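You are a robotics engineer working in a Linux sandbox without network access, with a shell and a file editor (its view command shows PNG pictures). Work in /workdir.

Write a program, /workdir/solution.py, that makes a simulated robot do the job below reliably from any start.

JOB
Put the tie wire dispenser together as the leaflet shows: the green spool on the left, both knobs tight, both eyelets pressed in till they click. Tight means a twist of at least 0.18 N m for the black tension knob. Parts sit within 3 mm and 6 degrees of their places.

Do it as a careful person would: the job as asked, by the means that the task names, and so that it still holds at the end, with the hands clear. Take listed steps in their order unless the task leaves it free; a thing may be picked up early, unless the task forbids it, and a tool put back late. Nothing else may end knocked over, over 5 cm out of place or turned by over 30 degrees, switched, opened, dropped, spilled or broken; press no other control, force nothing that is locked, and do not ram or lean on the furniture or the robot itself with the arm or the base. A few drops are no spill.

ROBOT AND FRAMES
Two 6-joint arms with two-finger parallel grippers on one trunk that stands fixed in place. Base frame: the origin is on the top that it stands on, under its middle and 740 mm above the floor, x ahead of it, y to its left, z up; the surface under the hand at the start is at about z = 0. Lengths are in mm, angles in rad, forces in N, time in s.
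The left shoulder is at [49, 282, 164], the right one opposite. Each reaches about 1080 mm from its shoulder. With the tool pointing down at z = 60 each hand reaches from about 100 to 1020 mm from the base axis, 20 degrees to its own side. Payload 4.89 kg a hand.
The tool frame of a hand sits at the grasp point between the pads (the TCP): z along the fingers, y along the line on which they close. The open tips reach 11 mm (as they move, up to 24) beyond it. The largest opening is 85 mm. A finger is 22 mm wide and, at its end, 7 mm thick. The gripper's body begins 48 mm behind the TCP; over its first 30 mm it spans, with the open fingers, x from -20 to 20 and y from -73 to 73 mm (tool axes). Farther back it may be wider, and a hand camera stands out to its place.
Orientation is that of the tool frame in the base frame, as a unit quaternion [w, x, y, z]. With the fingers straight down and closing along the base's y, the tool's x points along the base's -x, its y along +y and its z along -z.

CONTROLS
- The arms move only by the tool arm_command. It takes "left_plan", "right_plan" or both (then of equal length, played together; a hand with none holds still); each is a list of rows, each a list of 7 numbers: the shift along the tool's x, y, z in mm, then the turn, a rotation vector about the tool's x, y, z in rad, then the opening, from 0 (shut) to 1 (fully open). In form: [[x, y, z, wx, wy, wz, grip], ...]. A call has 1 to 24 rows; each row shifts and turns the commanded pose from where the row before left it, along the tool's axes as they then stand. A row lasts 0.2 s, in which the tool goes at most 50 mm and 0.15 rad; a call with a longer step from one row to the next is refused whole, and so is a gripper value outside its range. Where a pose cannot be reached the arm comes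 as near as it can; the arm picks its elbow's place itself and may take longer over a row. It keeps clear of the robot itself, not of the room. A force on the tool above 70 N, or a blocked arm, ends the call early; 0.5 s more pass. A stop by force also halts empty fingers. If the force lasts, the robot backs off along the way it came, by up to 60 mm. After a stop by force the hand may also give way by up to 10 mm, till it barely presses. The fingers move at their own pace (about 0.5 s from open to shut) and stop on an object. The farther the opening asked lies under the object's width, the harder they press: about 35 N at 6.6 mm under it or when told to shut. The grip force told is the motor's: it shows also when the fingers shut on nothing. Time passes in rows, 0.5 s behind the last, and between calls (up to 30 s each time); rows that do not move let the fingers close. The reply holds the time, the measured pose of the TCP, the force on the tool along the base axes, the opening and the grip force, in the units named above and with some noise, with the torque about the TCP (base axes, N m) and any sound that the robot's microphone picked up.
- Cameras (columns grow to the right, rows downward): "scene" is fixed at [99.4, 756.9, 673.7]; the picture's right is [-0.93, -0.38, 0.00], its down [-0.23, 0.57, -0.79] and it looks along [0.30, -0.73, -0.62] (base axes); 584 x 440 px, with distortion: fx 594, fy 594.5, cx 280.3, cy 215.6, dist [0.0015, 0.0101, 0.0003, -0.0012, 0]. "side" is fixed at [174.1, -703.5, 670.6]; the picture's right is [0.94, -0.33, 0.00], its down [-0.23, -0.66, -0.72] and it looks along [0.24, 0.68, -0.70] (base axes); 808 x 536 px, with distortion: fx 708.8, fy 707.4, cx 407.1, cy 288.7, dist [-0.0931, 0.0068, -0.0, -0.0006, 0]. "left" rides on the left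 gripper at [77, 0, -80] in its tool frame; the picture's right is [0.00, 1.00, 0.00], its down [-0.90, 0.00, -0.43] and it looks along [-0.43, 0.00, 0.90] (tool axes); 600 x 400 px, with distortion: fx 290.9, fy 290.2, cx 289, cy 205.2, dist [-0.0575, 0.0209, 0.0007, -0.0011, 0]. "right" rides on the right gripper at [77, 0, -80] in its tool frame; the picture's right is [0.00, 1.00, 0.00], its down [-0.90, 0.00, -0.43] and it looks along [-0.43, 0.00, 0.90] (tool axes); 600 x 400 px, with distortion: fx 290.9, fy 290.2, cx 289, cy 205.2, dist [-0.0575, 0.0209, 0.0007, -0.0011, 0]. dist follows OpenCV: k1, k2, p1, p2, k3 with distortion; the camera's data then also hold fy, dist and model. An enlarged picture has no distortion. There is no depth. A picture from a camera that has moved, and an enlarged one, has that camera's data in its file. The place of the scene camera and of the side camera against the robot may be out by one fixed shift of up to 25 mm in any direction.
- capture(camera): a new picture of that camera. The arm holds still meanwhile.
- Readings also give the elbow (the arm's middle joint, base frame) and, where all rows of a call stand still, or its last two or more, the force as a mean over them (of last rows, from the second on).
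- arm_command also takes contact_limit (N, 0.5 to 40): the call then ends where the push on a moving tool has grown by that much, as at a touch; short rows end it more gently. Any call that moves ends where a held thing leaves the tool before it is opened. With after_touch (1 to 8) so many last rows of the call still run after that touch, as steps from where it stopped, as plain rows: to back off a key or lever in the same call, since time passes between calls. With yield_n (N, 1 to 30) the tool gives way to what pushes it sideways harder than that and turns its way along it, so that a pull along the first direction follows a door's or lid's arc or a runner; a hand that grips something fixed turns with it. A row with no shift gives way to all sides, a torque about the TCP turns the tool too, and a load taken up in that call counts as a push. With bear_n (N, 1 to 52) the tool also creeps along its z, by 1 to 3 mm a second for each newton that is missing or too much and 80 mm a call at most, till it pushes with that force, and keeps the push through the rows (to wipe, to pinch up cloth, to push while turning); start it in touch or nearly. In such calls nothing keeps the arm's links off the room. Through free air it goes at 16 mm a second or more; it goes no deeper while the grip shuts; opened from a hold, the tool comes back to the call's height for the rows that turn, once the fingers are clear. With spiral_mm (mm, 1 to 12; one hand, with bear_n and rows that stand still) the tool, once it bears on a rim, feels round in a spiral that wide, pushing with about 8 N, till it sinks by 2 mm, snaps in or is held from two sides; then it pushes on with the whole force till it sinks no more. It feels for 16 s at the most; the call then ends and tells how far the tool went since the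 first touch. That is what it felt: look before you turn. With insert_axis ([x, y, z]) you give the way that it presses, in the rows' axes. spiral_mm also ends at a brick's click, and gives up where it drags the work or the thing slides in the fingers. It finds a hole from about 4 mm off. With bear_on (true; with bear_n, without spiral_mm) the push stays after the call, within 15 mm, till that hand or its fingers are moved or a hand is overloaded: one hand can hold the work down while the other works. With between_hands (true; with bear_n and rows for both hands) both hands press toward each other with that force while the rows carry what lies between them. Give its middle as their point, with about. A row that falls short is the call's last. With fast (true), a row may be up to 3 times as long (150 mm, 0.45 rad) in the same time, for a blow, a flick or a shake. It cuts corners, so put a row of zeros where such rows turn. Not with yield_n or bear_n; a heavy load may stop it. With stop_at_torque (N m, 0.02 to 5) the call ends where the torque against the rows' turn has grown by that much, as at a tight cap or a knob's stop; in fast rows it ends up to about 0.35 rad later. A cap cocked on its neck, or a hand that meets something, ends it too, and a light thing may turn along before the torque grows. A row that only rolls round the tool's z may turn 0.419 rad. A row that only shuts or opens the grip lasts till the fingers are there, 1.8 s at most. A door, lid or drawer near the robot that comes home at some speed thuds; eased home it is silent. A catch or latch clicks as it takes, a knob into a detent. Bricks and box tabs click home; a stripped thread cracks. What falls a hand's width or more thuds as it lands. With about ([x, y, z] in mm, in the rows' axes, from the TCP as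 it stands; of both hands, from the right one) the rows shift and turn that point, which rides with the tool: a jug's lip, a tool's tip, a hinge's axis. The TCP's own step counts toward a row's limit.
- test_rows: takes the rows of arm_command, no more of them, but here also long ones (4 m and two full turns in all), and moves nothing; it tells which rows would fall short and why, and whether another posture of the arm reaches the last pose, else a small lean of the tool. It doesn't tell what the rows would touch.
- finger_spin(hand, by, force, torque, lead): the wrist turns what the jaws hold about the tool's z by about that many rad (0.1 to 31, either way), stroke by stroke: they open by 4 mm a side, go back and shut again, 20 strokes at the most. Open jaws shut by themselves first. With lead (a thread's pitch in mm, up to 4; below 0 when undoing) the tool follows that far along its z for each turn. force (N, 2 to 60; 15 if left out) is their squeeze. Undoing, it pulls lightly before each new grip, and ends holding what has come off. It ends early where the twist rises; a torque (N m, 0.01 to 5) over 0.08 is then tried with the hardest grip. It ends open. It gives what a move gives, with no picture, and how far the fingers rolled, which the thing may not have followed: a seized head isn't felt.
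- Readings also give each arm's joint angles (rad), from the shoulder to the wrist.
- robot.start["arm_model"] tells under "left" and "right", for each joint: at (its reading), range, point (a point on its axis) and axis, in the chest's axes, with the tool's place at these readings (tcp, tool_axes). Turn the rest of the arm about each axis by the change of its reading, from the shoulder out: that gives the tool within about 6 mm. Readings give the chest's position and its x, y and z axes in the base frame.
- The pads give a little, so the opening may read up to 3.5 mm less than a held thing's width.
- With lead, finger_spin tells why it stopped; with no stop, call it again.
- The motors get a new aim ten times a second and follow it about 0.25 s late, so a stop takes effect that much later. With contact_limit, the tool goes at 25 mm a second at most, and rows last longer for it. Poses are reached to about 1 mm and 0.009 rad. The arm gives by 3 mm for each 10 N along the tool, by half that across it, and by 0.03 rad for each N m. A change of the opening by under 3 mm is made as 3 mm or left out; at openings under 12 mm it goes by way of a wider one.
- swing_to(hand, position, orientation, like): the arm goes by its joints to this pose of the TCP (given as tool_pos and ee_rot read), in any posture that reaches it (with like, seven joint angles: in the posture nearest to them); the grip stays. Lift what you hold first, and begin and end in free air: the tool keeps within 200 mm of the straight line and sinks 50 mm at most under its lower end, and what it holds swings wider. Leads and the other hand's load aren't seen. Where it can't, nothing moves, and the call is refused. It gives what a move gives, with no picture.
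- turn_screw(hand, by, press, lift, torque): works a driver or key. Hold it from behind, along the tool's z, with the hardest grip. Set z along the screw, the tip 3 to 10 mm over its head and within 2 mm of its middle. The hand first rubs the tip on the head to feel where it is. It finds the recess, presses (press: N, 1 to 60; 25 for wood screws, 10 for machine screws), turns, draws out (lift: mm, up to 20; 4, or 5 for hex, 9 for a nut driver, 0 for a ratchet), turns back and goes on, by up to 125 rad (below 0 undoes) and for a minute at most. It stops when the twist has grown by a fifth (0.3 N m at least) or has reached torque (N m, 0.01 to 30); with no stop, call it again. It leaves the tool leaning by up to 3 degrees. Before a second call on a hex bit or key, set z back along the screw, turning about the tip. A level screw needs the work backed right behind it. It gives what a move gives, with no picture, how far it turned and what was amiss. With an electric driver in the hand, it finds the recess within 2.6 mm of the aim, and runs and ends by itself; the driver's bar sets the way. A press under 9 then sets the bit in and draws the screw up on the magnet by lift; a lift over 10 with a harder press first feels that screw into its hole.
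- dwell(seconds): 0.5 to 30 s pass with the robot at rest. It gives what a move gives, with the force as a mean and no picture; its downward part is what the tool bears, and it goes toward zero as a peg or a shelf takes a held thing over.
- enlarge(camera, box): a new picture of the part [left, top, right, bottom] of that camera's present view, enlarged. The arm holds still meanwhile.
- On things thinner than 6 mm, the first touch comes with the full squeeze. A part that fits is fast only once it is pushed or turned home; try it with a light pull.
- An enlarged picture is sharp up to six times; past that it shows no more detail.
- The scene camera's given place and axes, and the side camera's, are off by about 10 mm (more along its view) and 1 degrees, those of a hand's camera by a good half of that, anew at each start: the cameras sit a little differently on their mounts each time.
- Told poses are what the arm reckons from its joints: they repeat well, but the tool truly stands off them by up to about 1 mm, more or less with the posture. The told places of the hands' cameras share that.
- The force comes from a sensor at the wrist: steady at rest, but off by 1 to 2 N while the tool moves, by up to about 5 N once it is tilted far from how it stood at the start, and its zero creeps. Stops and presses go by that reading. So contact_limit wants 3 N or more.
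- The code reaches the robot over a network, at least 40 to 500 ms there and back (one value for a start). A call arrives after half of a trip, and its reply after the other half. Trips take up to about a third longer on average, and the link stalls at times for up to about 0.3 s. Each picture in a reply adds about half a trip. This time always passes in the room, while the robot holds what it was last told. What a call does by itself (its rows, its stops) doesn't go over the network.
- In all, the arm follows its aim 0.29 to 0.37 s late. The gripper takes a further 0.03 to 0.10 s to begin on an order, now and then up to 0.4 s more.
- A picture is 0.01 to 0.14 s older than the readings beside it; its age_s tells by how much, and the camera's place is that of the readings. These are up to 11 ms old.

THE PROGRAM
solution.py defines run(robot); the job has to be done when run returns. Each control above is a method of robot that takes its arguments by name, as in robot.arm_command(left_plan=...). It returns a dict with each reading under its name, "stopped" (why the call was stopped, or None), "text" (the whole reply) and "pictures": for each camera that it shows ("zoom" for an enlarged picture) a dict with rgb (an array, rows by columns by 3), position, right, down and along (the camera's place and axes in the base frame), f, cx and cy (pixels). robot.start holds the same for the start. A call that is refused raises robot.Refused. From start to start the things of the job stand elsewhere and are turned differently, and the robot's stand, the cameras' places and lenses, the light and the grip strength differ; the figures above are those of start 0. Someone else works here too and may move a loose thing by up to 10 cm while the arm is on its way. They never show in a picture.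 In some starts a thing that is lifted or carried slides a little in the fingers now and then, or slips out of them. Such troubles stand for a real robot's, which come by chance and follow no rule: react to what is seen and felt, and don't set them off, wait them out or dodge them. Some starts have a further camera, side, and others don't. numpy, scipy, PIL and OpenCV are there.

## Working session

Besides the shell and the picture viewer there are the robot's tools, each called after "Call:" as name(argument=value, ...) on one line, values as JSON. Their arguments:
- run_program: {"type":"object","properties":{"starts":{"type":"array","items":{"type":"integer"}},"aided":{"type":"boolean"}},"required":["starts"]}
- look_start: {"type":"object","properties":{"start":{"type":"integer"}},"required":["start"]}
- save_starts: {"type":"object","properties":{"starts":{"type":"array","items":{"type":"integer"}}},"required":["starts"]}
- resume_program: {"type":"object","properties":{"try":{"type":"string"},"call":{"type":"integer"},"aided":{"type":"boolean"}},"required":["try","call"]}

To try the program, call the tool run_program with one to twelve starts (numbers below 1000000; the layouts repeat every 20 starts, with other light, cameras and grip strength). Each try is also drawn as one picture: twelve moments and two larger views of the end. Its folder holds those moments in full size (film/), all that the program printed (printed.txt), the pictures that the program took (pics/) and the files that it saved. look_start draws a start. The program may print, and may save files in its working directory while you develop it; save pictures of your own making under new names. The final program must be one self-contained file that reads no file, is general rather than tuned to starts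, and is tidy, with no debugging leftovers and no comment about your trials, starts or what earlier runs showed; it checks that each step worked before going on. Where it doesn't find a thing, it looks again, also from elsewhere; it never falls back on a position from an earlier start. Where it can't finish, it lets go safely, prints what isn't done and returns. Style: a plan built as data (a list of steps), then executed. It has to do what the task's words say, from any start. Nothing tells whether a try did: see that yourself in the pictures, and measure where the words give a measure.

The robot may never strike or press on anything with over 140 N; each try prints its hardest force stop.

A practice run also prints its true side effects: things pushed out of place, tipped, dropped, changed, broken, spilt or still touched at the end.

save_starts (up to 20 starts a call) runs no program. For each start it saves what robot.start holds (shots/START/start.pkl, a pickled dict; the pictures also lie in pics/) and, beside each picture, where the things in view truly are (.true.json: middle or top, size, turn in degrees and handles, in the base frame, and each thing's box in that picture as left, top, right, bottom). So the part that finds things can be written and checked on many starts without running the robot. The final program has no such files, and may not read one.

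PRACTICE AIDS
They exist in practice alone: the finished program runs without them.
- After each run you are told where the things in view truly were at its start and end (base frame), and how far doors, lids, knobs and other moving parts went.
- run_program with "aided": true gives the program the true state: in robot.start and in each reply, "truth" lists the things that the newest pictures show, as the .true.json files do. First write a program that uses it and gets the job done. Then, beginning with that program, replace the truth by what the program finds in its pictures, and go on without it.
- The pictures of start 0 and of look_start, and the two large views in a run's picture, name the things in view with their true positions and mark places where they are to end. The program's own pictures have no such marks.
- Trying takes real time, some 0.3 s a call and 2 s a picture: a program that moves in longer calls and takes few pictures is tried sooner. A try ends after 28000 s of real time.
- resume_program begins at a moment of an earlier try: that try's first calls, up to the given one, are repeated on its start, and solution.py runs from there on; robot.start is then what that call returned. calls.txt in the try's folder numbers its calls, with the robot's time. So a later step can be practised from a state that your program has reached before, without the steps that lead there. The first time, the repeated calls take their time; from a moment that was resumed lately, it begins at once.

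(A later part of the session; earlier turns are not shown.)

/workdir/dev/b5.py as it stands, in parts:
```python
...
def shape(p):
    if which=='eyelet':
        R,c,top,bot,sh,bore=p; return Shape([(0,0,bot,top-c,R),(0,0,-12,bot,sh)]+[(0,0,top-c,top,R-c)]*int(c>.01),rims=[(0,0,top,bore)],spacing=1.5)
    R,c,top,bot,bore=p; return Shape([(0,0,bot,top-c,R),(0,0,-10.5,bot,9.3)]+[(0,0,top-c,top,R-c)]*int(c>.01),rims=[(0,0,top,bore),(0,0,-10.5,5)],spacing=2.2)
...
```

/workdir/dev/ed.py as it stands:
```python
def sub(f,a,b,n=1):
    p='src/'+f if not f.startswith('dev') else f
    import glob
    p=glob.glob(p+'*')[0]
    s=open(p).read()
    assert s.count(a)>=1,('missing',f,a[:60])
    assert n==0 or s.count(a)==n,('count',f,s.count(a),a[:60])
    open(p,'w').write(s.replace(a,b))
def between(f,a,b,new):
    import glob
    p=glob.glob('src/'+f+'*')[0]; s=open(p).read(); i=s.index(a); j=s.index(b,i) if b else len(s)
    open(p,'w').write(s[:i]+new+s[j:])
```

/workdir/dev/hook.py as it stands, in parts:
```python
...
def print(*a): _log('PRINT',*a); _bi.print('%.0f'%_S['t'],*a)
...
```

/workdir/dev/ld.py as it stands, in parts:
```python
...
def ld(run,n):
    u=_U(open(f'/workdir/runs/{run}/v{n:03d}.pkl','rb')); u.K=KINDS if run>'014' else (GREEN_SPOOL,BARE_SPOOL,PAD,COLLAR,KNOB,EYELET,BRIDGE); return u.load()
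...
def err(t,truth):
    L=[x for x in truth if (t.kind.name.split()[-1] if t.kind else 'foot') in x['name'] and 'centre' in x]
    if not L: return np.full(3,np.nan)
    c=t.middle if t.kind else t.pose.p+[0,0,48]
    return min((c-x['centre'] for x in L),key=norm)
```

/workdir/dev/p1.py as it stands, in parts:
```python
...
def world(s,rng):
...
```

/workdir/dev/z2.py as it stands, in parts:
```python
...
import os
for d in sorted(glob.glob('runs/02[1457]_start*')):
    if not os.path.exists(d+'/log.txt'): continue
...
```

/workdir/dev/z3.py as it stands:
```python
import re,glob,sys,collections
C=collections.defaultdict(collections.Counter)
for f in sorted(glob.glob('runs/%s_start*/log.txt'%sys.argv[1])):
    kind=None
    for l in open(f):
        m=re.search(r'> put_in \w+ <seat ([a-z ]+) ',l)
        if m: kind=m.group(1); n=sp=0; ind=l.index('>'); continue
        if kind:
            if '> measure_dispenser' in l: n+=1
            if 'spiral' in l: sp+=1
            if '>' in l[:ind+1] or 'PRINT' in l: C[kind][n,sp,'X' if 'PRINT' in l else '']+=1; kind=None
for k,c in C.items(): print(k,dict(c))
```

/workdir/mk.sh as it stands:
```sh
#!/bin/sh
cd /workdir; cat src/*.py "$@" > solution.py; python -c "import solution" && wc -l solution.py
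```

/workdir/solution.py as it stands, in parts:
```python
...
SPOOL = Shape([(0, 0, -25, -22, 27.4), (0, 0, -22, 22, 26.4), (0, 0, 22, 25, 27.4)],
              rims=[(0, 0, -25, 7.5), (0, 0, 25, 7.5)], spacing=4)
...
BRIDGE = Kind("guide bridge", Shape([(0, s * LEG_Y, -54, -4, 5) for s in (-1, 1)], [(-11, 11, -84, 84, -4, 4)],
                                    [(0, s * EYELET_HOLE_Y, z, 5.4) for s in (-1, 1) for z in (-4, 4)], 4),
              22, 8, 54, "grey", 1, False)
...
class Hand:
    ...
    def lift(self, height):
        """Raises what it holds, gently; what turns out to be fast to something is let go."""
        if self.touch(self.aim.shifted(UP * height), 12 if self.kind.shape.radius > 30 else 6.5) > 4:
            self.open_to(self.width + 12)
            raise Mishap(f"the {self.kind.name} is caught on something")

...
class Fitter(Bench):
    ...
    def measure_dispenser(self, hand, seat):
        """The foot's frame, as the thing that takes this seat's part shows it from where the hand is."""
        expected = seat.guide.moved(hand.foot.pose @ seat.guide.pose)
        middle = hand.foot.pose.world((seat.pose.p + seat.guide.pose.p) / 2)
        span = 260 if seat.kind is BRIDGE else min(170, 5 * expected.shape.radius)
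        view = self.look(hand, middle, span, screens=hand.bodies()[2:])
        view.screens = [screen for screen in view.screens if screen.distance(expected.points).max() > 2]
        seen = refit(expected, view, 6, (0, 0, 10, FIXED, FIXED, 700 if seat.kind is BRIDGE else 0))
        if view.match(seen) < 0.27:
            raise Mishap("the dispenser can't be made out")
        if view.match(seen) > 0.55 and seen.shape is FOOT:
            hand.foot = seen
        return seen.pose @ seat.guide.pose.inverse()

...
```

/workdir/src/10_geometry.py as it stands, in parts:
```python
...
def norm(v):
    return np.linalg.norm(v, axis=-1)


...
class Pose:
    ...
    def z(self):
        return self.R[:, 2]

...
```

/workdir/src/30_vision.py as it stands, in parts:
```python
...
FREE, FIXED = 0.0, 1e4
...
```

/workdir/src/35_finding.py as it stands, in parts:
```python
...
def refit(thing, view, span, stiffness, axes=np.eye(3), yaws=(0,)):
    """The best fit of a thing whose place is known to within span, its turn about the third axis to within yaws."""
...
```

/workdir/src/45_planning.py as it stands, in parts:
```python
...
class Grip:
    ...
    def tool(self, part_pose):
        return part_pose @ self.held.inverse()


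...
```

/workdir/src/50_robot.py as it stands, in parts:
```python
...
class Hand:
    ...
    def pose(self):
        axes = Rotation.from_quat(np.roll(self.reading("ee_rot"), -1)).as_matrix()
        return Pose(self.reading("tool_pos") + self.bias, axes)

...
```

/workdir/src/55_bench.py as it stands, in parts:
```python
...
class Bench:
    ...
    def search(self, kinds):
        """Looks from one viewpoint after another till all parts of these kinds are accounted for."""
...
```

```bash
cd /workdir && sed -i "s#runs/02\[1457\]_start\*#runs/034_start*#" dev/z2.py && python dev/z2.py; python dev/z3.py 034; python - <<'EOF'
import re,glob
for f in sorted(glob.glob('/workdir/runs/034_start*/log.txt')):
    L=open(f).read().split('\n'); out=[]
    for i,l in enumerate(L):
        if '> draw_tight' in l:
            j=i+1; T=[]
            while '< draw_tight' not in L[j]:
                m=re.search(r'Tz ([\d.-]+)',L[j]); 
                if m: T.append(float(m.group(1)))
                j+=1
            t=sorted(x-T[0] for x in T[2:]); out.append('%.2f/%.2f%s'%(t[-1],t[-2] if len(t)>1 else 0,'' if 'True' in L[j] else '(no)'))
    print(f.split('/')[-2],out,'clicks',sum(1 for l in L if 'bear_n' in l and ('click' in l or 'snap' in l)),'swing',sum('> swing_in' in l for l in L))
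EOF
```

```text
034_start500 r tooly  -90 st   -1 n 51/88 err [-1.1  0.8 -0.5] yaw  0.05( 0.06) held-tool -0.05 m 0.85 z 104.7 
034_start501 r tooly  -90 st    1 n 89/88 err [-0.7 -0.7  0.2] yaw -0.04(-0.02) held-tool -0.12 m 0.77 z 118.3 
034_start501 r tooly  -90 st    1 n 89/88 err [-0.8 -0.8  0.1] yaw -0.04(-0.02) held-tool -0.15 m 0.77 z 105.1 
034_start502 r tooly  -90 st   45 n 89/51 err [-0.7  0.4  0.3] yaw -0.05(-0.03) held-tool  0.11 m 0.79 z 107.4 
034_start503 r tooly  -90 st   -0 n 78/88 err [0.  0.1 0.9] yaw -0.00( 0.02) held-tool -0.17 m 0.76 z 118.1 
034_start503 r tooly  -90 st   -0 n 78/89 err [0.1 0.5 0.9] yaw -0.00( 0.02) held-tool -0.13 m 0.76 z 118.3 SP
034_start504 l tooly   90 st  -26 n 89/ 8 err [ 0.8 -1.5 -0.9] yaw -0.30(-0.30) held-tool -0.24 m 0.63 z 120.8 
034_start504 l tooly   90 st  -26 n 88/24 err [ 0.8 -1.7 -0.9] yaw -0.31(-0.30) held-tool -0.42 m 0.73 z 120.3 SP
034_start505 l tooly   89 st  -46 n 89/ 0 err [-0.  -1.7 -0.5] yaw -0.72(-0.72) held-tool -0.16 m 0.61 z 117.8 
034_start505 l tooly   89 st  -46 n 89/ 0 err [-0.5 -1.9 -0.5] yaw -0.72(-0.72) held-tool -0.34 m 0.61 z 118.2 SP
034_start506 r tooly  -90 st    0 n 47/88 err [-1.8  1.   0.4] yaw  0.35( 0.35) held-tool  0.03 m 0.80 z 118.9 
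034_start506 r tooly  -90 st    0 n 50/88 err [-1.3  1.1  0.4] yaw  0.35( 0.35) held-tool  0.10 m 0.79 z 119. SP
034_start507 l tooly   90 st  -45 n 88/ 6 err [ 0.4 -1.2 -0.2] yaw -0.45(-0.45) held-tool -0.24 m 0.69 z 103.2 
034_start508 l tooly   90 st  -25 n 88/30 err [-0.9 -1.2 -0.6] yaw -0.19(-0.19) held-tool  0.01 m 0.85 z 116.2 
034_start508 l tooly   90 st  -25 n 89/29 err [-1.  -1.1 -0.7] yaw -0.19(-0.19) held-tool -0.11 m 0.86 z 103.2 
034_start509 l tooly   91 st  -25 n 88/10 err [ 0.7  0.2 -0.7] yaw  0.25( 0.26) held-tool -0.04 m 0.72 z 115.2 
034_start509 l tooly   90 st  -25 n 88/11 err [ 0.6  0.4 -0.6] yaw  0.25( 0.26) held-tool -0.01 m 0.72 z 102.2 
034_start510 r tooly  -90 st    1 n 72/88 err [-1.1  1.2  0.1] yaw  0.29( 0.30) held-tool  0.14 m 0.81 z 118.6 
034_start510 r tooly  -90 st    1 n 73/88 err [-1.2  0.8  0.1] yaw  0.29( 0.30) held-tool  0.16 m 0.82 z 117.5 SP
034_start511 l tooly   90 st  -25 n 89/41 err [ 0.5 -0.2  0.5] yaw  0.34( 0.34) held-tool  0.25 m 0.85 z 105.5 
brake pad {(2, 0, ''): 8, (2, 1, ''): 5, (1, 0, ''): 10, (3, 2, ''): 1}
green spool {(1, 0, ''): 11, (2, 1, ''): 1}
bare spool {(1, 0, ''): 11, (2, 0, ''): 1, (0, 0, 'X'): 1}
thrust collar {(1, 0, ''): 24}
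tension knob {(1, 0, ''): 24}
guide bridge {(1, 0, ''): 4, (2, 0, ''): 3, (2, 1, ''): 5}
guide eyelet {(1, 0, ''): 20, (2, 0, ''): 3, (2, 1, ''): 1}
034_start500 ['0.42/0.38', '0.42/0.42'] clicks 2 swing 0
034_start501 ['0.32/0.32', '0.40/0.32'] clicks 2 swing 0
034_start502 ['0.48/0.27', '0.38/0.37'] clicks 2 swing 0
034_start503 ['0.39/0.35', '0.41/0.39'] clicks 2 swing 0
034_start504 ['0.38/0.37', '0.34/0.33'] clicks 2 swing 0
034_start505 ['0.35/0.32', '0.42/0.36'] clicks 2 swing 0
034_start506 ['0.39/0.33', '0.39/0.39'] clicks 2 swing 0
034_start507 ['0.34/0.34', '0.39/0.35'] clicks 2 swing 0
034_start508 ['0.27/0.24', '0.34/0.33'] clicks 2 swing 0
034_start509 ['0.41/0.32', '0.41/0.32'] clicks 2 swing 0
034_start510 ['0.42/0.35', '0.35/0.32'] clicks 2 swing 0
034_start511 ['0.33/0.32', '0.37/0.36'] clicks 2 swing 0
```

```bash
cd /workdir && cat > dev/x4.py <<'EOF'
exec(open('/workdir/dev/ld.py').read())
import os
P=lambda l:np.array(re.search(r'\[ *([\d.-]+) +([\d.-]+) +([\d.-]+) *\] F',l).groups(),float)
for d in sorted(glob.glob('runs/0[23][1457]_start*')):
    if not os.path.exists(d+'/log.txt'): continue
    L=open(d+'/log.txt').read().split('\n')
    for i,l in enumerate(L):
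        m=re.search(r'> measure_dispenser (\w+) <seat guide bridge',l)
        if not m: continue
        sp=[x for x in L[i:i+9] if 'spiral' in x]
        if not sp: continue
        k=[j for j in range(i,i+8) if 'contact_limit' in L[j]][0]
        n=int(re.search(r'#(\d+)',L[i+1]).group(1)); name,a,kw,r,tr=ld(d[5:],n); v=a[1]
        # tool yaw after the spiral, from the find_seated view
        n2=[int(x) for x in re.findall(r'#(\d+) refit <guide bridge','\n'.join(L[k:k+10]))]
        yaw=lambda R:(np.degrees(np.arctan2(R[1,0],R[0,0]))+45)%90-45
        hn=max(int(x) for x in re.findall(r'#(\d+) fit_held','\n'.join(L[:i]))); h=ld(d[5:],hn)
        ht=yaw(h[3].pose.R)-yaw(v.tool.R)
        free=refit(a[0],v,6,(0,0,10,FIXED,FIXED,0))
        s=ld(d[5:],n2[0]) if n2 else None
        print(d[5:],m.group(1)[0],'move',(P(sp[0])-P(L[k-1]))[:2].round(1),'socket-foot',(r.pose.p-a[0].pose.p)[:2].round(1),'yaw foot %.2f free %.2f used %.2f ht %.2f'%(yaw(a[0].pose.R),yaw(free.pose.R),yaw(r.pose.R),ht),'| final tool+ht %.2f seen %.2f'%(yaw(s[1][1].tool.R)+ht,yaw(s[3].pose.R)) if s else '', 'tilt',np.degrees(h[3].pose.z[:2]).round(2))
EOF
python dev/x4.py
```

```text
021_start0 r move [-1.4  0.2] socket-foot [ 0.1 -1.5] yaw foot -0.51 free -0.66 used -0.65 ht -0.33 | final tool+ht -0.36 seen -0.55 tilt [-0.09  0.21]
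021_start2 l move [0.4 1.3] socket-foot [-1.6 -0.9] yaw foot -0.48 free -0.50 used -0.49 ht -0.16 | final tool+ht -0.13 seen -0.33 tilt [0.08 0.03]
021_start207 l move [-1.9 -0.6] socket-foot [ 0.2 -0.6] yaw foot -0.16 free 0.18 used 0.19 ht 0.03 | final tool+ht 0.03 seen -0.45 tilt [0.24 0.5 ]
024_start313 r move [ 0.2 -1.7] socket-foot [-0.4 -0.3] yaw foot -0.14 free -0.64 used -0.65 ht -0.05 | final tool+ht -0.24 seen -0.27 tilt [-0.15 -1.  ]
024_start317 l move [-0.7  0.9] socket-foot [-0.   0.1] yaw foot -0.13 free -0.13 used -0.15 ht -0.05 | final tool+ht 0.93 seen 0.23 tilt [ 0.17 -0.02]
024_start334 l move [-0.1  0.7] socket-foot [-0.7 -0.6] yaw foot -0.28 free -0.33 used -0.34 ht -0.13 | final tool+ht -0.66 seen -0.63 tilt [ 0.38 -0.13]
025_start374 l move [-1.2 -0.1] socket-foot [0.6 0.2] yaw foot 0.02 free -0.16 used 0.23 ht -0.10 | final tool+ht -0.08 seen -0.17 tilt [-0.14  0.05]
025_start394 l move [-0.2  0.6] socket-foot [-1.4 -2. ] yaw foot -0.36 free -0.59 used -0.62 ht -0.17 | final tool+ht -0.47 seen -0.74 tilt [0.21 0.28]
025_start416 r move [-1.  -0.2] socket-foot [-0.1 -0.7] yaw foot -0.25 free -0.97 used -1.00 ht 0.02 | final tool+ht -0.15 seen -0.41 tilt [ 0.18 -0.36]
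027_start1012 l move [-0.1  0.7] socket-foot [-0.9 -2.1] yaw foot -0.62 free -1.10 used -1.04 ht -0.34 | final tool+ht -0.94 seen -1.08 tilt [ 0.14 -0.07]
034_start503 r move [ 0.8 -1.1] socket-foot [-0.6  0.4] yaw foot 0.02 free -0.49 used -0.00 ht -0.13 | final tool+ht 0.15 seen -0.21 tilt [0.08 0.74]
034_start504 l move [0.4 0.7] socket-foot [-0.8 -1.8] yaw foot -0.30 free -0.54 used -0.31 ht -0.42 | final tool+ht -0.46 seen -0.58 tilt [0.17 0.66]
034_start505 l move [0. 1.] socket-foot [-1.8 -2.9] yaw foot -0.72 free -0.89 used -0.72 ht -0.34 | final tool+ht -0.60 seen -0.89 tilt [0.12 0.18]
034_start506 r move [-0.1 -1.9] socket-foot [-0.7  1.3] yaw foot 0.35 free -0.14 used 0.35 ht 0.10 | final tool+ht -0.19 seen -0.11 tilt [ 0.13 -0.07]
034_start510 r move [ 0.7 -1.1] socket-foot [-0.1  0.6] yaw foot 0.30 free 0.01 used 0.29 ht 0.16 | final tool+ht 0.23 seen 0.20 tilt [ 0.07 -0.14]
```

```bash
cd /workdir && cat > dev/x5.py <<'EOF'
exec(open('/workdir/dev/ld.py').read())
import os
R={'l':[], 'r':[]}
for d in sorted(glob.glob('runs/0[23][1457]_start*')):
    if not os.path.exists(d+'/log.txt'): continue
    L=open(d+'/log.txt').read().split('\n')
    for i,l in enumerate(L):
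        m=re.search(r'> measure_dispenser (\w+) <seat guide bridge',l)
        if not m: continue
        n=int(re.search(r'#(\d+)',L[i+1]).group(1)); name,a,kw,r,tr=ld(d[5:],n); v=a[1]
        hn=max(int(x) for x in re.findall(r'#(\d+) fit_held','\n'.join(L[:i]))); h=ld(d[5:],hn)
        F=np.array([round((r.pose.p[0]-25)/50)*50+25,round((r.pose.p[1]-30)/50)*50+30,14])
        eh=err(h[3],h[4])
        if not np.isfinite(eh).all() or norm(eh)>6: continue
        T=v.tool.R; legs=h[3].pose.world([0,0,-54])-h[3].middle-[0,0,-29]
        R[m.group(1)[0]].append(np.concatenate([eh@T,legs@T,(r.pose.p-F)@T,(a[0].pose.p-F)@T]))
        break
for k,x in R.items():
    x=np.array(x); print(k,len(x)); print(' held, legs tilt, socket, foot (tool axes)'); print(x.mean(0).reshape(4,3)); print(x.std(0).reshape(4,3)); dlt=x[:,6:9]-x[:,:3]; print(' socket-held',dlt.mean(0),dlt.std(0))
EOF
python dev/x5.py
```

```text
l 31
 held, legs tilt, socket, foot (tool axes)
[[-0.5  -0.17  1.29]
 [-0.02 -0.02 -0.  ]
 [-0.64 -0.33  0.22]
 [-0.14  0.22  0.21]]
[[0.73 1.13 0.69]
 [0.45 0.07 0.01]
 [1.03 1.06 0.43]
 [0.69 1.06 0.43]]
 socket-held [-0.15 -0.16 -1.07] [0.94 1.07 0.59]
r 18
 held, legs tilt, socket, foot (tool axes)
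[[-0.02  0.01  0.65]
 [-0.04  0.05 -0.  ]
 [-0.08  0.54 -0.09]
 [ 0.05  0.2  -0.12]]
[[0.68 0.9  0.63]
 [0.21 0.07 0.  ]
 [0.83 0.53 0.44]
 [0.49 0.5  0.45]]
 socket-held [-0.06  0.53 -0.74] [0.85 0.89 0.57]
```

```bash
cd /workdir && python - <<'EOF'
exec(open('dev/ed.py').read())
sub('60','700 if seat.kind is BRIDGE else 0','FIXED if seat.kind is BRIDGE else 0')
sub('50','''12 if self.kind.shape.radius > 30 else 6.5) > 4:''','''12 if self.kind.shape in (SPOOL, BRIDGE.shape) else 6.5) > 4:''')
EOF
./mk.sh && cp solution.py dev/clean_v3.py && diff dev/clean_v2.py solution.py; awk 'length>120{print FILENAME": "FNR}' solution.py; grep -n -i "open(\|pickle\|truth\|debug\|trial\|start [0-9]\|TODO" solution.py; python -m pyflakes solution.py 2>/dev/null; head -20 solution.py
```

```text
2040 solution.py
206a207
> PLATE = Shape(boxes=FOOT.boxes.reshape(-1, 6), spacing=20)
654,655c655,656
< def attitudes(lead, view):
<     """The ways in which a part might lie where a lead shows."""
---
> def attitudes(lead, view, spread=1):
>     """The ways in which a part might lie where a lead shows; a bridge's bearing within so many steps of the lead's."""
661,662c662,663
<                                 rot(UP * (bearing + yaw)) @ rot(X_AXIS * pitch) @ rot(Y_AXIS * roll)))
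<                 for roll in np.radians(rolls) for pitch in (-0.14, 0, 0.14) for yaw in (-0.03, 0, 0.03)]
---
>                                 rot(UP * (bearing + 0.03 * step)) @ rot(X_AXIS * pitch) @ rot(Y_AXIS * roll)))
>                 for roll in np.radians(rolls) for pitch in (-0.14, 0, 0.14) for step in range(-spread, spread + 1)]
1320c1321
<         if self.touch(self.aim.shifted(UP * height), 12 if self.kind.shape is SPOOL else 6.5) > 4:
---
>         if self.touch(self.aim.shifted(UP * height), 12 if self.kind.shape in (SPOOL, BRIDGE.shape) else 6.5) > 4:
1332a1334,1337
>     def feel_down(self):
>         """Feels round with a part that rests on a rim, and pushes it down as far as it then sinks."""
>         self.command([self.row()] * 2, bear_n=9, spiral_mm=3, insert_axis=list(map(float, -UP @ self.aim.R)))
> 
1566a1572,1573
>             if not found and kind is BRIDGE:
>                 found = recognise(attitudes(lead, views[-1], 15), views[-2:], 30)
1569c1576
<                 found = come_to_rest(found, [self.table, self.board, hand.foot], views[-1].camera.p)
---
>                 found = come_to_rest(found, [self.table, self.board, Thing(PLATE, hand.foot.pose)], views[-1].camera.p)
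1585a1593
> SWINGS = 0.012 * np.array([0, 1, 2, 3, 4, 0, -1, -2, -3, -4])   # yaws at which a bridge's leg feels for its socket
1612c1620
<         self.pending = None     # a seat that a part is on its way to, but hasn't been seen on
---
>         self.pending = None     # a seat that its part may have got to, but hasn't been seen on
1680a1689
>                 self.pending = seat
1698d1706
<         self.loose.remove(part)
1699a1708
>         self.loose.remove(part)
1802c1811
<         seen = refit(expected, view, 6, (0, 0, 10, FIXED, FIXED, 0))
---
>         seen = refit(expected, view, 6, (0, 0, 10, FIXED, FIXED, FIXED if seat.kind is BRIDGE else 0))
1822c1831,1833
<                 hand.command([hand.row()] * 2, bear_n=9, spiral_mm=3, insert_axis=list(map(float, -UP @ tool.R)))
---
>                 hand.feel_down()
>                 if seat.kind is BRIDGE and hand.pose.p[2] > highest:
>                     self.swing_in(hand, tool, highest)
1826a1838,1849
> 
>     def swing_in(self, hand, tool, highest):
>         """Swings a bridge about the one leg that has found its socket, and bears on wherever it sinks."""
>         def yaw():
>             return rotvec(hand.aim.R @ tool.R.T)[2]
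> 
>         idle = hand.reading("ft_force") * [1, 1, 0]
>         for swing in [yaw(), *SWINGS * np.copysign(1, -yaw())]:
>             height = np.inf
>             while highest < hand.pose.p[2] < height - 0.5:
>                 height, turn = hand.pose.p[2], UP @ hand.aim.R * (swing - yaw())
>                 hand.command([hand.ease(idle), hand.row(turn=turn)] + [hand.row()] * 3, bear_n=8)
1116:def lies_open(space, part):
1735:        handy = [pose for pose in goal.poses if any(lies_open(space, part_at(hand.kind, pose)) for space in spaces)]
"""Assembles the tie wire dispenser as its leaflet shows."""
import itertools
from contextlib import suppress
from dataclasses import dataclass, replace
from functools import cached_property, lru_cache

import cv2
import numpy as np
from scipy.linalg import block_diag
from scipy.spatial.transform import Rotation


# ---------------------------------------------------------------------------
# Geometry
# ---------------------------------------------------------------------------
X_AXIS, Y_AXIS, UP = np.eye(3)


def rot(vector):
    return Rotation.from_rotvec(vector).as_matrix()
```

Call:
run_program(starts=[1052,1053,1054,1055,1056,1057,1058,1059,1060,1061,1062,1063])

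```text
start 1052: the program ran to its end; ended at 714 s after 449 calls; force stops 0; side effects: none; picture: runs/035_start1052/film.png
truly, at the start (base frame, mm): wire guide bridge middle [478.0, -240.0, 27.0], turned -150.0 degrees; cork brake pad middle [278.0, 462.0, 19.0], turned -96.0 degrees; green wire spool middle [424.0, 433.0, 39.0], turned -15.0 degrees; blue thrust collar middle [187.0, 293.0, 6.0], turned 107.0 degrees; cork brake pad middle [337.0, 220.0, 19.0], turned -16.0 degrees; bare wire spool middle [438.0, 312.0, 39.0], turned -166.0 degrees; blue thrust collar middle [232.0, 394.0, 20.0], turned 161.0 degrees; black tension knob middle [242.0, -140.0, 22.0], turned -19.0 degrees; white guide eyelet middle [398.0, -148.0, 23.0], turned 73.0 degrees; black tension knob middle [184.0, -196.0, 8.0], turned 176.0 degrees; white guide eyelet middle [306.0, -164.0, 23.0], turned 137.0 degrees; tie wire leaflet middle [643.0, 144.0, 133.0], turned -88.0 degrees; red dispenser foot middle [375.0, 80.0, 62.0], turned -90.0 degrees; tie wire work board middle [365.0, 80.0, 14.0], turned -90.0 degrees; orange work t-shirt middle [354.0, 658.0, 40.0], its own corners (two of the hem, then the upper outer ends) [[357.0, 776.0, 7.0], [365.0, 640.0, 1.0], [247.0, 757.0, 5.0], [420.0, 737.0, 1.0]], the middle of its top edge [334.0, 529.0, 10.0], 13% lying open
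truly, at the end (base frame, mm): wire guide bridge middle [333.0, 80.0, 59.0], turned 90.0 degrees; cork brake pad middle [402.0, 127.0, 34.0], turned -159.0 degrees; green wire spool middle [402.0, 128.0, 64.0], turned -75.0 degrees; blue thrust collar middle [402.0, 128.0, 95.0], turned 92.0 degrees; cork brake pad middle [402.0, 31.0, 34.0], turned 14.0 degrees; bare wire spool middle [402.0, 31.0, 64.0], turned 164.0 degrees; blue thrust collar middle [402.0, 32.0, 95.0], turned 114.0 degrees; black tension knob middle [402.0, 32.0, 109.0], turned 115.0 degrees; white guide eyelet middle [333.0, 32.0, 90.0], turned 84.0 degrees; black tension knob middle [402.0, 128.0, 109.0], turned -21.0 degrees; white guide eyelet middle [333.0, 128.0, 90.0], turned 152.0 degrees
The dispenser is put together.

start 1053: the program ran to its end; ended at 813 s after 510 calls; force stops 0; side effects: none; picture: runs/035_start1053/film.png
truly, at the start (base frame, mm): wire guide bridge middle [392.0, -427.0, 43.0], turned 168.0 degrees; cork brake pad middle [149.0, 91.0, 12.0], turned -56.0 degrees; green wire spool middle [456.0, 371.0, 39.0], turned -15.0 degrees; blue thrust collar middle [128.0, 168.0, 6.0], turned 126.0 degrees; cork brake pad middle [243.0, 348.0, 19.0], turned 1.0 degrees; bare wire spool middle [346.0, 175.0, 39.0], turned 116.0 degrees; blue thrust collar middle [218.0, 9.0, 20.0], turned 69.0 degrees; black tension knob middle [142.0, -227.0, 8.0], turned -154.0 degrees; white guide eyelet middle [215.0, -137.0, 23.0], turned 112.0 degrees; black tension knob middle [198.0, -309.0, 22.0], turned 14.0 degrees; white guide eyelet middle [252.0, -319.0, 23.0], turned 81.0 degrees; tie wire leaflet middle [593.0, -60.0, 133.0], turned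 -92.0 degrees; red dispenser foot middle [325.0, -20.0, 62.0], turned -90.0 degrees; tie wire work board middle [315.0, -20.0, 14.0], turned -90.0 degrees
truly, at the end (base frame, mm): wire guide bridge middle [283.0, -20.0, 59.0], turned -90.0 degrees; cork brake pad middle [351.0, -68.0, 34.0], turned -89.0 degrees; green wire spool middle [351.0, 28.0, 64.0], turned -56.0 degrees; blue thrust collar middle [351.0, 28.0, 95.0], turned 124.0 degrees; cork brake pad middle [352.0, 27.0, 34.0], turned 2.0 degrees; bare wire spool middle [352.0, -69.0, 64.0], turned 86.0 degrees; blue thrust collar middle [351.0, -68.0, 95.0], turned 60.0 degrees; black tension knob middle [351.0, -68.0, 109.0], turned -1.0 degrees; white guide eyelet middle [282.0, -68.0, 90.0], turned 126.0 degrees; black tension knob middle [352.0, 28.0, 109.0], turned -180.0 degrees; white guide eyelet middle [283.0, 28.0, 90.0], turned 125.0 degrees
The dispenser is put together.

start 1054: the program ran to its end; ended at 794 s after 499 calls; force stops 0; side effects: none; picture: runs/035_start1054/film.png
truly, at the start (base frame, mm): wire guide bridge middle [323.0, -403.0, 19.0], turned -62.0 degrees; cork brake pad middle [254.0, 114.0, 19.0], turned -67.0 degrees; green wire spool middle [532.0, 408.0, 34.0], turned 90.0 degrees; blue thrust collar middle [200.0, 336.0, 6.0], turned 61.0 degrees; cork brake pad middle [328.0, 427.0, 19.0], turned -173.0 degrees; bare wire spool middle [496.0, 188.0, 39.0], turned 106.0 degrees; blue thrust collar middle [307.0, 172.0, 20.0], turned -128.0 degrees; black tension knob middle [203.0, -166.0, 11.0], turned 132.0 degrees; white guide eyelet middle [334.0, -246.0, 23.0], turned 163.0 degrees; black tension knob middle [254.0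, -302.0, 22.0], turned -113.0 degrees; white guide eyelet middle [326.0, -292.0, 23.0], turned -88.0 degrees; tie wire leaflet middle [645.0, 30.0, 133.0], turned -90.0 degrees; red dispenser foot middle [375.0, 30.0, 62.0], turned -90.0 degrees; tie wire work board middle [365.0, 30.0, 14.0], turned -90.0 degrees
truly, at the end (base frame, mm): wire guide bridge middle [333.0, 30.0, 59.0], turned -90.0 degrees; cork brake pad middle [403.0, 78.0, 34.0], turned -73.0 degrees; green wire spool middle [403.0, 78.0, 64.0], turned 46.0 degrees; blue thrust collar middle [402.0, 78.0, 95.0], turned 31.0 degrees; cork brake pad middle [403.0, -18.0, 34.0], turned 64.0 degrees; bare wire spool middle [403.0, -18.0, 64.0], turned 75.0 degrees; blue thrust collar middle [403.0, -18.0, 95.0], turned -156.0 degrees; black tension knob middle [402.0, 78.0, 109.0], turned -90.0 degrees; white guide eyelet middle [333.0, -18.0, 90.0], turned -168.0 degrees; black tension knob middle [402.0, -18.0, 109.0], turned -12.0 degrees; white guide eyelet middle [333.0, 78.0, 90.0], turned -59.0 degrees
left knob started: the tension knob is caught on something
The dispenser is put together.

start 1055: the program ran to its end; ended at 780 s after 482 calls; force stops 0; side effects: none; picture: runs/035_start1055/film.png
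truly, at the start (base frame, mm): wire guide bridge middle [488.0, -323.0, 30.0], turned -131.0 degrees; cork brake pad middle [191.0, 185.0, 5.0], turned -144.0 degrees; green wire spool middle [403.0, 341.0, 39.0], turned -76.0 degrees; blue thrust collar middle [190.0, 379.0, 6.0], turned -160.0 degrees; cork brake pad middle [176.0, 255.0, 5.0], turned 25.0 degrees; bare wire spool middle [461.0, 177.0, 39.0], turned 150.0 degrees; blue thrust collar middle [331.0, 186.0, 20.0], turned -112.0 degrees; black tension knob middle [171.0, -162.0, 8.0], turned -170.0 degrees; white guide eyelet middle [319.0, -173.0, 23.0], turned -172.0 degrees; black tension knob middle [254.0, -215.0, 22.0], turned 43.0 degrees; white guide eyelet middle [398.0, -225.0, 23.0], turned 156.0 degrees; tie wire leaflet middle [639.0, 30.0, 133.0], turned -88.0 degrees; red dispenser foot middle [375.0, 30.0, 62.0], turned -90.0 degrees; tie wire work board middle [365.0, 30.0, 14.0], turned -90.0 degrees
truly, at the end (base frame, mm): wire guide bridge middle [333.0, 31.0, 59.0], turned 90.0 degrees; cork brake pad middle [402.0, 78.0, 34.0], turned -171.0 degrees; green wire spool middle [402.0, 78.0, 64.0], turned -128.0 degrees; blue thrust collar middle [402.0, 78.0, 95.0], turned 5.0 degrees; cork brake pad middle [402.0, -18.0, 34.0], turned -2.0 degrees; bare wire spool middle [403.0, -18.0, 64.0], turned 120.0 degrees; blue thrust collar middle [403.0, -18.0, 95.0], turned -143.0 degrees; black tension knob middle [402.0, 78.0, 109.0], turned -36.0 degrees; white guide eyelet middle [333.0, -17.0, 90.0], turned -141.0 degrees; black tension knob middle [402.0, -18.0, 109.0], turned -171.0 degrees; white guide eyelet middle [333.0, 79.0, 90.0], turned -172.0 degrees
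The dispenser is put together.

start 1056: the program ran to its end; ended at 841 s after 495 calls; force stops 0; side effects: none; picture: runs/035_start1056/film.png
truly, at the start (base frame, mm): wire guide bridge middle [309.0, -386.0, 43.0], turned -180.0 degrees; cork brake pad middle [185.0, 296.0, 5.0], turned -36.0 degrees; green wire spool middle [436.0, 387.0, 39.0], turned -108.0 degrees; blue thrust collar middle [363.0, 389.0, 20.0], turned -131.0 degrees; cork brake pad middle [219.0, 76.0, 19.0], turned -76.0 degrees; bare wire spool middle [431.0, 251.0, 39.0], turned 47.0 degrees; blue thrust collar middle [357.0, 171.0, 20.0], turned -17.0 degrees; black tension knob middle [176.0, -217.0, 8.0], turned -34.0 degrees; white guide eyelet middle [303.0, -244.0, 23.0], turned 55.0 degrees; black tension knob middle [234.0, -296.0, 22.0], turned -117.0 degrees; white guide eyelet middle [404.0, -305.0, 23.0], turned 176.0 degrees; tie wire leaflet middle [643.0, 29.0, 133.0], turned -88.0 degrees; red dispenser foot middle [375.0, 30.0, 62.0], turned -90.0 degrees; tie wire work board middle [365.0, 30.0, 14.0], turned -90.0 degrees
truly, at the end (base frame, mm): wire guide bridge middle [333.0, 30.0, 59.0], turned -90.0 degrees; cork brake pad middle [402.0, -18.0, 34.0], turned -62.0 degrees; green wire spool middle [402.0, 78.0, 64.0], turned -153.0 degrees; blue thrust collar middle [402.0, -18.0, 95.0], turned 169.0 degrees; cork brake pad middle [402.0, 78.0, 34.0], turned -62.0 degrees; bare wire spool middle [402.0, -18.0, 64.0], turned 3.0 degrees; blue thrust collar middle [402.0, 78.0, 95.0], turned -31.0 degrees; black tension knob middle [402.0, -18.0, 109.0], turned 88.0 degrees; white guide eyelet middle [333.0, 78.0, 90.0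], turned 82.0 degrees; black tension knob middle [402.0, 78.0, 109.0], turned 49.0 degrees; white guide eyelet middle [333.0, -18.0, 90.0], turned -138.0 degrees
left knob started: the fingers missed the tension knob
left knob started: the tension knob isn't where it was seen
The dispenser is put together.

start 1057: the program ran to its end; ended at 822 s after 546 calls; force stops 0; side effects: none; picture: runs/035_start1057/film.png
truly, at the start (base frame, mm): wire guide bridge middle [444.0, -394.0, 22.0], turned -17.0 degrees; cork brake pad middle [181.0, 246.0, 19.0], turned -4.0 degrees; green wire spool middle [420.0, 342.0, 39.0], turned -23.0 degrees; blue thrust collar middle [176.0, 305.0, 20.0], turned -32.0 degrees; cork brake pad middle [171.0, -8.0, 19.0], turned -150.0 degrees; bare wire spool middle [390.0, 143.0, 39.0], turned -75.0 degrees; blue thrust collar middle [232.0, 387.0, 20.0], turned -156.0 degrees; black tension knob middle [141.0, -222.0, 8.0], turned -31.0 degrees; white guide eyelet middle [282.0, -185.0, 23.0], turned 109.0 degrees; black tension knob middle [132.0, -286.0, 8.0], turned 72.0 degrees; white guide eyelet middle [290.0, -341.0, 23.0], turned 18.0 degrees; tie wire leaflet middle [582.0, -27.0, 133.0], turned -90.0 degrees; red dispenser foot middle [325.0, -20.0, 62.0], turned -90.0 degrees; tie wire work board middle [315.0, -20.0, 14.0], turned -90.0 degrees
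truly, at the end (base frame, mm): wire guide bridge middle [283.0, -20.0, 59.0], turned -90.0 degrees; cork brake pad middle [351.0, -68.0, 34.0], turned 0.0 degrees; green wire spool middle [352.0, 28.0, 64.0], turned -69.0 degrees; blue thrust collar middle [352.0, -68.0, 95.0], turned -33.0 degrees; cork brake pad middle [352.0, 28.0, 34.0], turned -165.0 degrees; bare wire spool middle [352.0, -69.0, 64.0], turned -105.0 degrees; blue thrust collar middle [353.0, 28.0, 95.0], turned 176.0 degrees; black tension knob middle [352.0, -68.0, 109.0], turned 139.0 degrees; white guide eyelet middle [283.0, 28.0, 90.0], turned 139.0 degrees; black tension knob middle [352.0, 28.0, 109.0], turned -32.0 degrees; white guide eyelet middle [283.0, -68.0, 90.0], turned 78.0 degrees
left thrust collar: the thrust collar has been moved
left thrust collar: the thrust collar isn't where it was seen
The dispenser is put together.

start 1058: the program ran to its end; ended at 891 s after 577 calls; force stops 0; side effects: none; picture: runs/035_start1058/film.png
truly, at the start (base frame, mm): wire guide bridge middle [466.0, -183.0, 43.0], turned -136.0 degrees; cork brake pad middle [174.0, 230.0, 5.0], turned -150.0 degrees; green wire spool middle [377.0, 233.0, 39.0], turned -54.0 degrees; blue thrust collar middle [218.0, 412.0, 20.0], turned 121.0 degrees; cork brake pad middle [224.0, 155.0, 19.0], turned -63.0 degrees; bare wire spool middle [492.0, 164.0, 39.0], turned 12.0 degrees; blue thrust collar middle [320.0, 334.0, 20.0], turned -19.0 degrees; black tension knob middle [193.0, -259.0, 8.0], turned 169.0 degrees; white guide eyelet middle [350.0, -215.0, 23.0], turned 28.0 degrees; black tension knob middle [190.0, -321.0, 8.0], turned -20.0 degrees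; white guide eyelet middle [307.0, -285.0, 23.0], turned -55.0 degrees; tie wire leaflet middle [645.0, 30.0, 133.0], turned -90.0 degrees; red dispenser foot middle [375.0, 30.0, 62.0], turned -90.0 degrees; tie wire work board middle [365.0, 30.0, 14.0], turned -90.0 degrees
truly, at the end (base frame, mm): wire guide bridge middle [333.0, 31.0, 59.0], turned 90.0 degrees; cork brake pad middle [403.0, -18.0, 34.0], turned -150.0 degrees; green wire spool middle [403.0, 78.0, 64.0], turned -70.0 degrees; blue thrust collar middle [402.0, 79.0, 95.0], turned 107.0 degrees; cork brake pad middle [403.0, 79.0, 34.0], turned -64.0 degrees; bare wire spool middle [402.0, -18.0, 64.0], turned -19.0 degrees; blue thrust collar middle [403.0, -18.0, 95.0], turned -82.0 degrees; black tension knob middle [402.0, -18.0, 109.0], turned -26.0 degrees; white guide eyelet middle [333.0, -17.0, 90.0], turned 41.0 degrees; black tension knob middle [402.0, 78.0, 109.0], turned -77.0 degrees; white guide eyelet middle [333.0, 79.0, 90.0], turned -10.0 degrees
guide bridge: the guide bridge is no longer in the right hand
The dispenser is put together.

start 1059: the program ran to its end; ended at 921 s after 572 calls; force stops 0; side effects: none; picture: runs/035_start1059/film.png
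truly, at the start (base frame, mm): wire guide bridge middle [465.0, -260.0, 43.0], turned -90.0 degrees; cork brake pad middle [302.0, 370.0, 19.0], turned -5.0 degrees; green wire spool middle [468.0, 408.0, 39.0], turned 29.0 degrees; blue thrust collar middle [218.0, 291.0, 20.0], turned -17.0 degrees; cork brake pad middle [172.0, -15.0, 5.0], turned -159.0 degrees; bare wire spool middle [488.0, 183.0, 39.0], turned -79.0 degrees; blue thrust collar middle [185.0, 220.0, 6.0], turned -88.0 degrees; black tension knob middle [240.0, -220.0, 22.0], turned 167.0 degrees; white guide eyelet middle [408.0, -245.0, 23.0], turned 16.0 degrees; black tension knob middle [229.0, -287.0, 22.0], turned -33.0 degrees; white guide eyelet middle [399.0, -347.0, 23.0], turned -128.0 degrees; tie wire leaflet middle [643.0, 10.0, 133.0], turned -87.0 degrees; red dispenser foot middle [375.0, 30.0, 62.0], turned -90.0 degrees; tie wire work board middle [365.0, 30.0, 14.0], turned -90.0 degrees
truly, at the end (base frame, mm): wire guide bridge middle [333.0, 30.0, 59.0], turned -90.0 degrees; cork brake pad middle [402.0, -18.0, 34.0], turned -60.0 degrees; green wire spool middle [402.0, 77.0, 64.0], turned -75.0 degrees; blue thrust collar middle [402.0, -18.0, 95.0], turned -46.0 degrees; cork brake pad middle [402.0, 78.0, 34.0], turned 90.0 degrees; bare wire spool middle [402.0, -18.0, 64.0], turned -108.0 degrees; blue thrust collar middle [402.0, 78.0, 95.0], turned -88.0 degrees; black tension knob middle [402.0, 78.0, 109.0], turned -21.0 degrees; white guide eyelet middle [333.0, -18.0, 90.0], turned 61.0 degrees; black tension knob middle [402.0, -18.0, 109.0], turned 124.0 degrees; white guide eyelet middle [333.0, 78.0, 90.0], turned -68.0 degrees
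left brake pad: the brake pad is no longer in the left hand
green spool on the left: the green spool is no longer in the left hand
left knob started: the tension knob is no longer in the right hand
The dispenser is put together.

start 1060: the program ran to its end; ended at 784 s after 515 calls; force stops 0; side effects: none; picture: runs/035_start1060/film.png
truly, at the start (base frame, mm): wire guide bridge middle [441.0, -330.0, 43.0], turned 173.0 degrees; cork brake pad middle [343.0, 210.0, 19.0], turned 18.0 degrees; green wire spool middle [469.0, 384.0, 39.0], turned 143.0 degrees; blue thrust collar middle [206.0, 305.0, 13.0], turned -90.0 degrees; cork brake pad middle [315.0, 297.0, 19.0], turned -16.0 degrees; bare wire spool middle [424.0, 212.0, 39.0], turned -23.0 degrees; blue thrust collar middle [267.0, 133.0, 20.0], turned 63.0 degrees; black tension knob middle [189.0, -202.0, 8.0], turned -110.0 degrees; white guide eyelet middle [413.0, -256.0, 23.0], turned -95.0 degrees; black tension knob middle [205.0, -318.0, 14.0], turned 121.0 degrees; white guide eyelet middle [323.0, -277.0, 23.0], turned 83.0 degrees; tie wire leaflet middle [633.0, 64.0, 133.0], turned -92.0 degrees; red dispenser foot middle [375.0, 30.0, 62.0], turned -90.0 degrees; tie wire work board middle [365.0, 30.0, 14.0], turned -90.0 degrees
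truly, at the end (base frame, mm): wire guide bridge middle [333.0, 30.0, 59.0], turned -90.0 degrees; cork brake pad middle [403.0, 78.0, 34.0], turned 4.0 degrees; green wire spool middle [402.0, 78.0, 64.0], turned 98.0 degrees; blue thrust collar middle [402.0, 78.0, 95.0], turned -107.0 degrees; cork brake pad middle [402.0, -18.0, 34.0], turned -61.0 degrees; bare wire spool middle [402.0, -18.0, 64.0], turned -53.0 degrees; blue thrust collar middle [401.0, -18.0, 95.0], turned 26.0 degrees; black tension knob middle [402.0, 78.0, 109.0], turned 69.0 degrees; white guide eyelet middle [333.0, 78.0, 90.0], turned -32.0 degrees; black tension knob middle [402.0, -18.0, 109.0], turned -134.0 degrees; white guide eyelet middle [333.0, -18.0, 90.0], turned 128.0 degrees
right thrust collar: the fingers missed the thrust collar
right thrust collar: the thrust collar isn't where it was seen
The dispenser is put together.

start 1061: the program ran to its end; ended at 687 s after 463 calls; force stops 0; side effects: none; picture: runs/035_start1061/film.png
truly, at the start (base frame, mm): wire guide bridge middle [514.0, -344.0, 29.0], turned 72.0 degrees; cork brake pad middle [205.0, 300.0, 14.0], turned 60.0 degrees; green wire spool middle [496.0, 434.0, 39.0], turned -180.0 degrees; blue thrust collar middle [194.0, 170.0, 6.0], turned -32.0 degrees; cork brake pad middle [232.0, 35.0, 19.0], turned -111.0 degrees; bare wire spool middle [466.0, 230.0, 39.0], turned -70.0 degrees; blue thrust collar middle [344.0, 410.0, 20.0], turned -69.0 degrees; black tension knob middle [262.0, -189.0, 22.0], turned -34.0 degrees; white guide eyelet middle [312.0, -131.0, 23.0], turned 66.0 degrees; black tension knob middle [294.0, -266.0, 22.0], turned 151.0 degrees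; white guide eyelet middle [407.0, -295.0, 23.0], turned 77.0 degrees; tie wire leaflet middle [642.0, 74.0, 133.0], turned -90.0 degrees; red dispenser foot middle [375.0, 30.0, 62.0], turned -90.0 degrees; tie wire work board middle [365.0, 30.0, 14.0], turned -90.0 degrees
truly, at the end (base frame, mm): wire guide bridge middle [333.0, 30.0, 59.0], turned 90.0 degrees; cork brake pad middle [402.0, -18.0, 34.0], turned 40.0 degrees; green wire spool middle [403.0, 78.0, 64.0], turned 135.0 degrees; blue thrust collar middle [402.0, 78.0, 95.0], turned -65.0 degrees; cork brake pad middle [402.0, 78.0, 34.0], turned -106.0 degrees; bare wire spool middle [402.0, -18.0, 64.0], turned -99.0 degrees; blue thrust collar middle [402.0, -18.0, 95.0], turned -149.0 degrees; black tension knob middle [402.0, -18.0, 109.0], turned 103.0 degrees; white guide eyelet middle [333.0, -18.0, 90.0], turned 81.0 degrees; black tension knob middle [402.0, 78.0, 109.0], turned -26.0 degrees; white guide eyelet middle [333.0, 78.0, 90.0], turned 107.0 degrees
The dispenser is put together.

start 1062: the program ran to its end; ended at 912 s after 548 calls; force stops 0; side effects: none; picture: runs/035_start1062/film.png
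truly, at the start (base frame, mm): wire guide bridge middle [435.0, -401.0, 27.0], turned -34.0 degrees; cork brake pad middle [192.0, 336.0, 19.0], turned 50.0 degrees; green wire spool middle [412.0, 284.0, 39.0], turned -14.0 degrees; blue thrust collar middle [314.0, 87.0, 20.0], turned 110.0 degrees; cork brake pad middle [303.0, 257.0, 19.0], turned -10.0 degrees; bare wire spool middle [422.0, 105.0, 39.0], turned -56.0 degrees; blue thrust collar middle [136.0, 211.0, 6.0], turned -145.0 degrees; black tension knob middle [137.0, -285.0, 8.0], turned 13.0 degrees; white guide eyelet middle [257.0, -265.0, 23.0], turned 123.0 degrees; black tension knob middle [180.0, -361.0, 22.0], turned -53.0 degrees; white guide eyelet middle [290.0, -416.0, 23.0], turned 143.0 degrees; tie wire leaflet middle [591.0, -89.0, 133.0], turned -89.0 degrees; red dispenser foot middle [325.0, -70.0, 62.0], turned -90.0 degrees; tie wire work board middle [315.0, -70.0, 14.0], turned -90.0 degrees
truly, at the end (base frame, mm): wire guide bridge middle [283.0, -70.0, 59.0], turned 90.0 degrees; green wire spool middle [352.0, -21.0, 64.0], turned -59.0 degrees; blue thrust collar middle [351.0, -117.0, 95.0], turned 97.0 degrees; cork brake pad middle [351.0, -118.0, 34.0], turned -61.0 degrees; bare wire spool middle [352.0, -118.0, 64.0], turned -71.0 degrees; blue thrust collar middle [352.0, -22.0, 95.0], turned -159.0 degrees; black tension knob middle [352.0, -118.0, 109.0], turned 177.0 degrees; white guide eyelet middle [283.0, -118.0, 90.0], turned 126.0 degrees; black tension knob middle [352.0, -22.0, 109.0], turned -149.0 degrees; white guide eyelet middle [283.0, -22.0, 90.0], turned -111.0 degrees
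guide bridge: the guide bridge is no longer in the right hand
The dispenser is put together.

start 1063: the program ran to its end; ended at 779 s after 530 calls; force stops 0; side effects: none; picture: runs/035_start1063/film.png
truly, at the start (base frame, mm): wire guide bridge middle [304.0, -325.0, 43.0], turned 3.0 degrees; cork brake pad middle [122.0, 246.0, 5.0], turned 140.0 degrees; green wire spool middle [376.0, 421.0, 39.0], turned 89.0 degrees; blue thrust collar middle [314.0, 450.0, 20.0], turned 60.0 degrees; cork brake pad middle [191.0, 170.0, 19.0], turned 31.0 degrees; bare wire spool middle [426.0, 232.0, 39.0], turned -96.0 degrees; blue thrust collar middle [185.0, 262.0, 20.0], turned -53.0 degrees; black tension knob middle [195.0, -111.0, 22.0], turned 28.0 degrees; white guide eyelet middle [243.0, -89.0, 23.0], turned 53.0 degrees; black tension knob middle [156.0, -221.0, 15.0], turned -155.0 degrees; white guide eyelet middle [274.0, -220.0, 23.0], turned 10.0 degrees; tie wire leaflet middle [591.0, 5.0, 133.0], turned -87.0 degrees; red dispenser foot middle [325.0, 80.0, 62.0], turned -90.0 degrees; tie wire work board middle [315.0, 80.0, 14.0], turned -90.0 degrees
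truly, at the end (base frame, mm): wire guide bridge middle [283.0, 80.0, 59.0], turned -90.0 degrees; cork brake pad middle [352.0, 31.0, 34.0], turned 137.0 degrees; green wire spool middle [352.0, 127.0, 64.0], turned 28.0 degrees; blue thrust collar middle [352.0, 31.0, 95.0], turned -15.0 degrees; cork brake pad middle [352.0, 127.0, 34.0], turned 31.0 degrees; bare wire spool middle [352.0, 32.0, 64.0], turned -111.0 degrees; blue thrust collar middle [352.0, 127.0, 95.0], turned -34.0 degrees; black tension knob middle [352.0, 31.0, 109.0], turned 164.0 degrees; white guide eyelet middle [283.0, 128.0, 90.0], turned 68.0 degrees; black tension knob middle [352.0, 127.0, 109.0], turned -120.0 degrees; white guide eyelet middle [283.0, 32.0, 90.0], turned 41.0 degrees
guide bridge: the guide bridge is no longer in the right hand
The dispenser is put together.
```

```bash
cd /workdir && cmp solution.py dev/clean_v3.py && echo same && wc -l solution.py && python3 -m py_compile solution.py && echo ok; grep -nE "open\(|pickle|truth|imwrite|\.save\(|np\.load" solution.py | head; ls runs | tail -14; ls runs/035_start1062
```

```text
same
2040 solution.py
ok
1116:def lies_open(space, part):
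1735:        handy = [pose for pose in goal.poses if any(lies_open(space, part_at(hand.kind, pose)) for space in spaces)]
034_start510
034_start511
035_start1052
035_start1053
035_start1054
035_start1055
035_start1056
035_start1057
035_start1058
035_start1059
035_start1060
035_start1061
035_start1062
035_start1063
calls.txt
film
film.png
pics
printed.txt
solution.py
```

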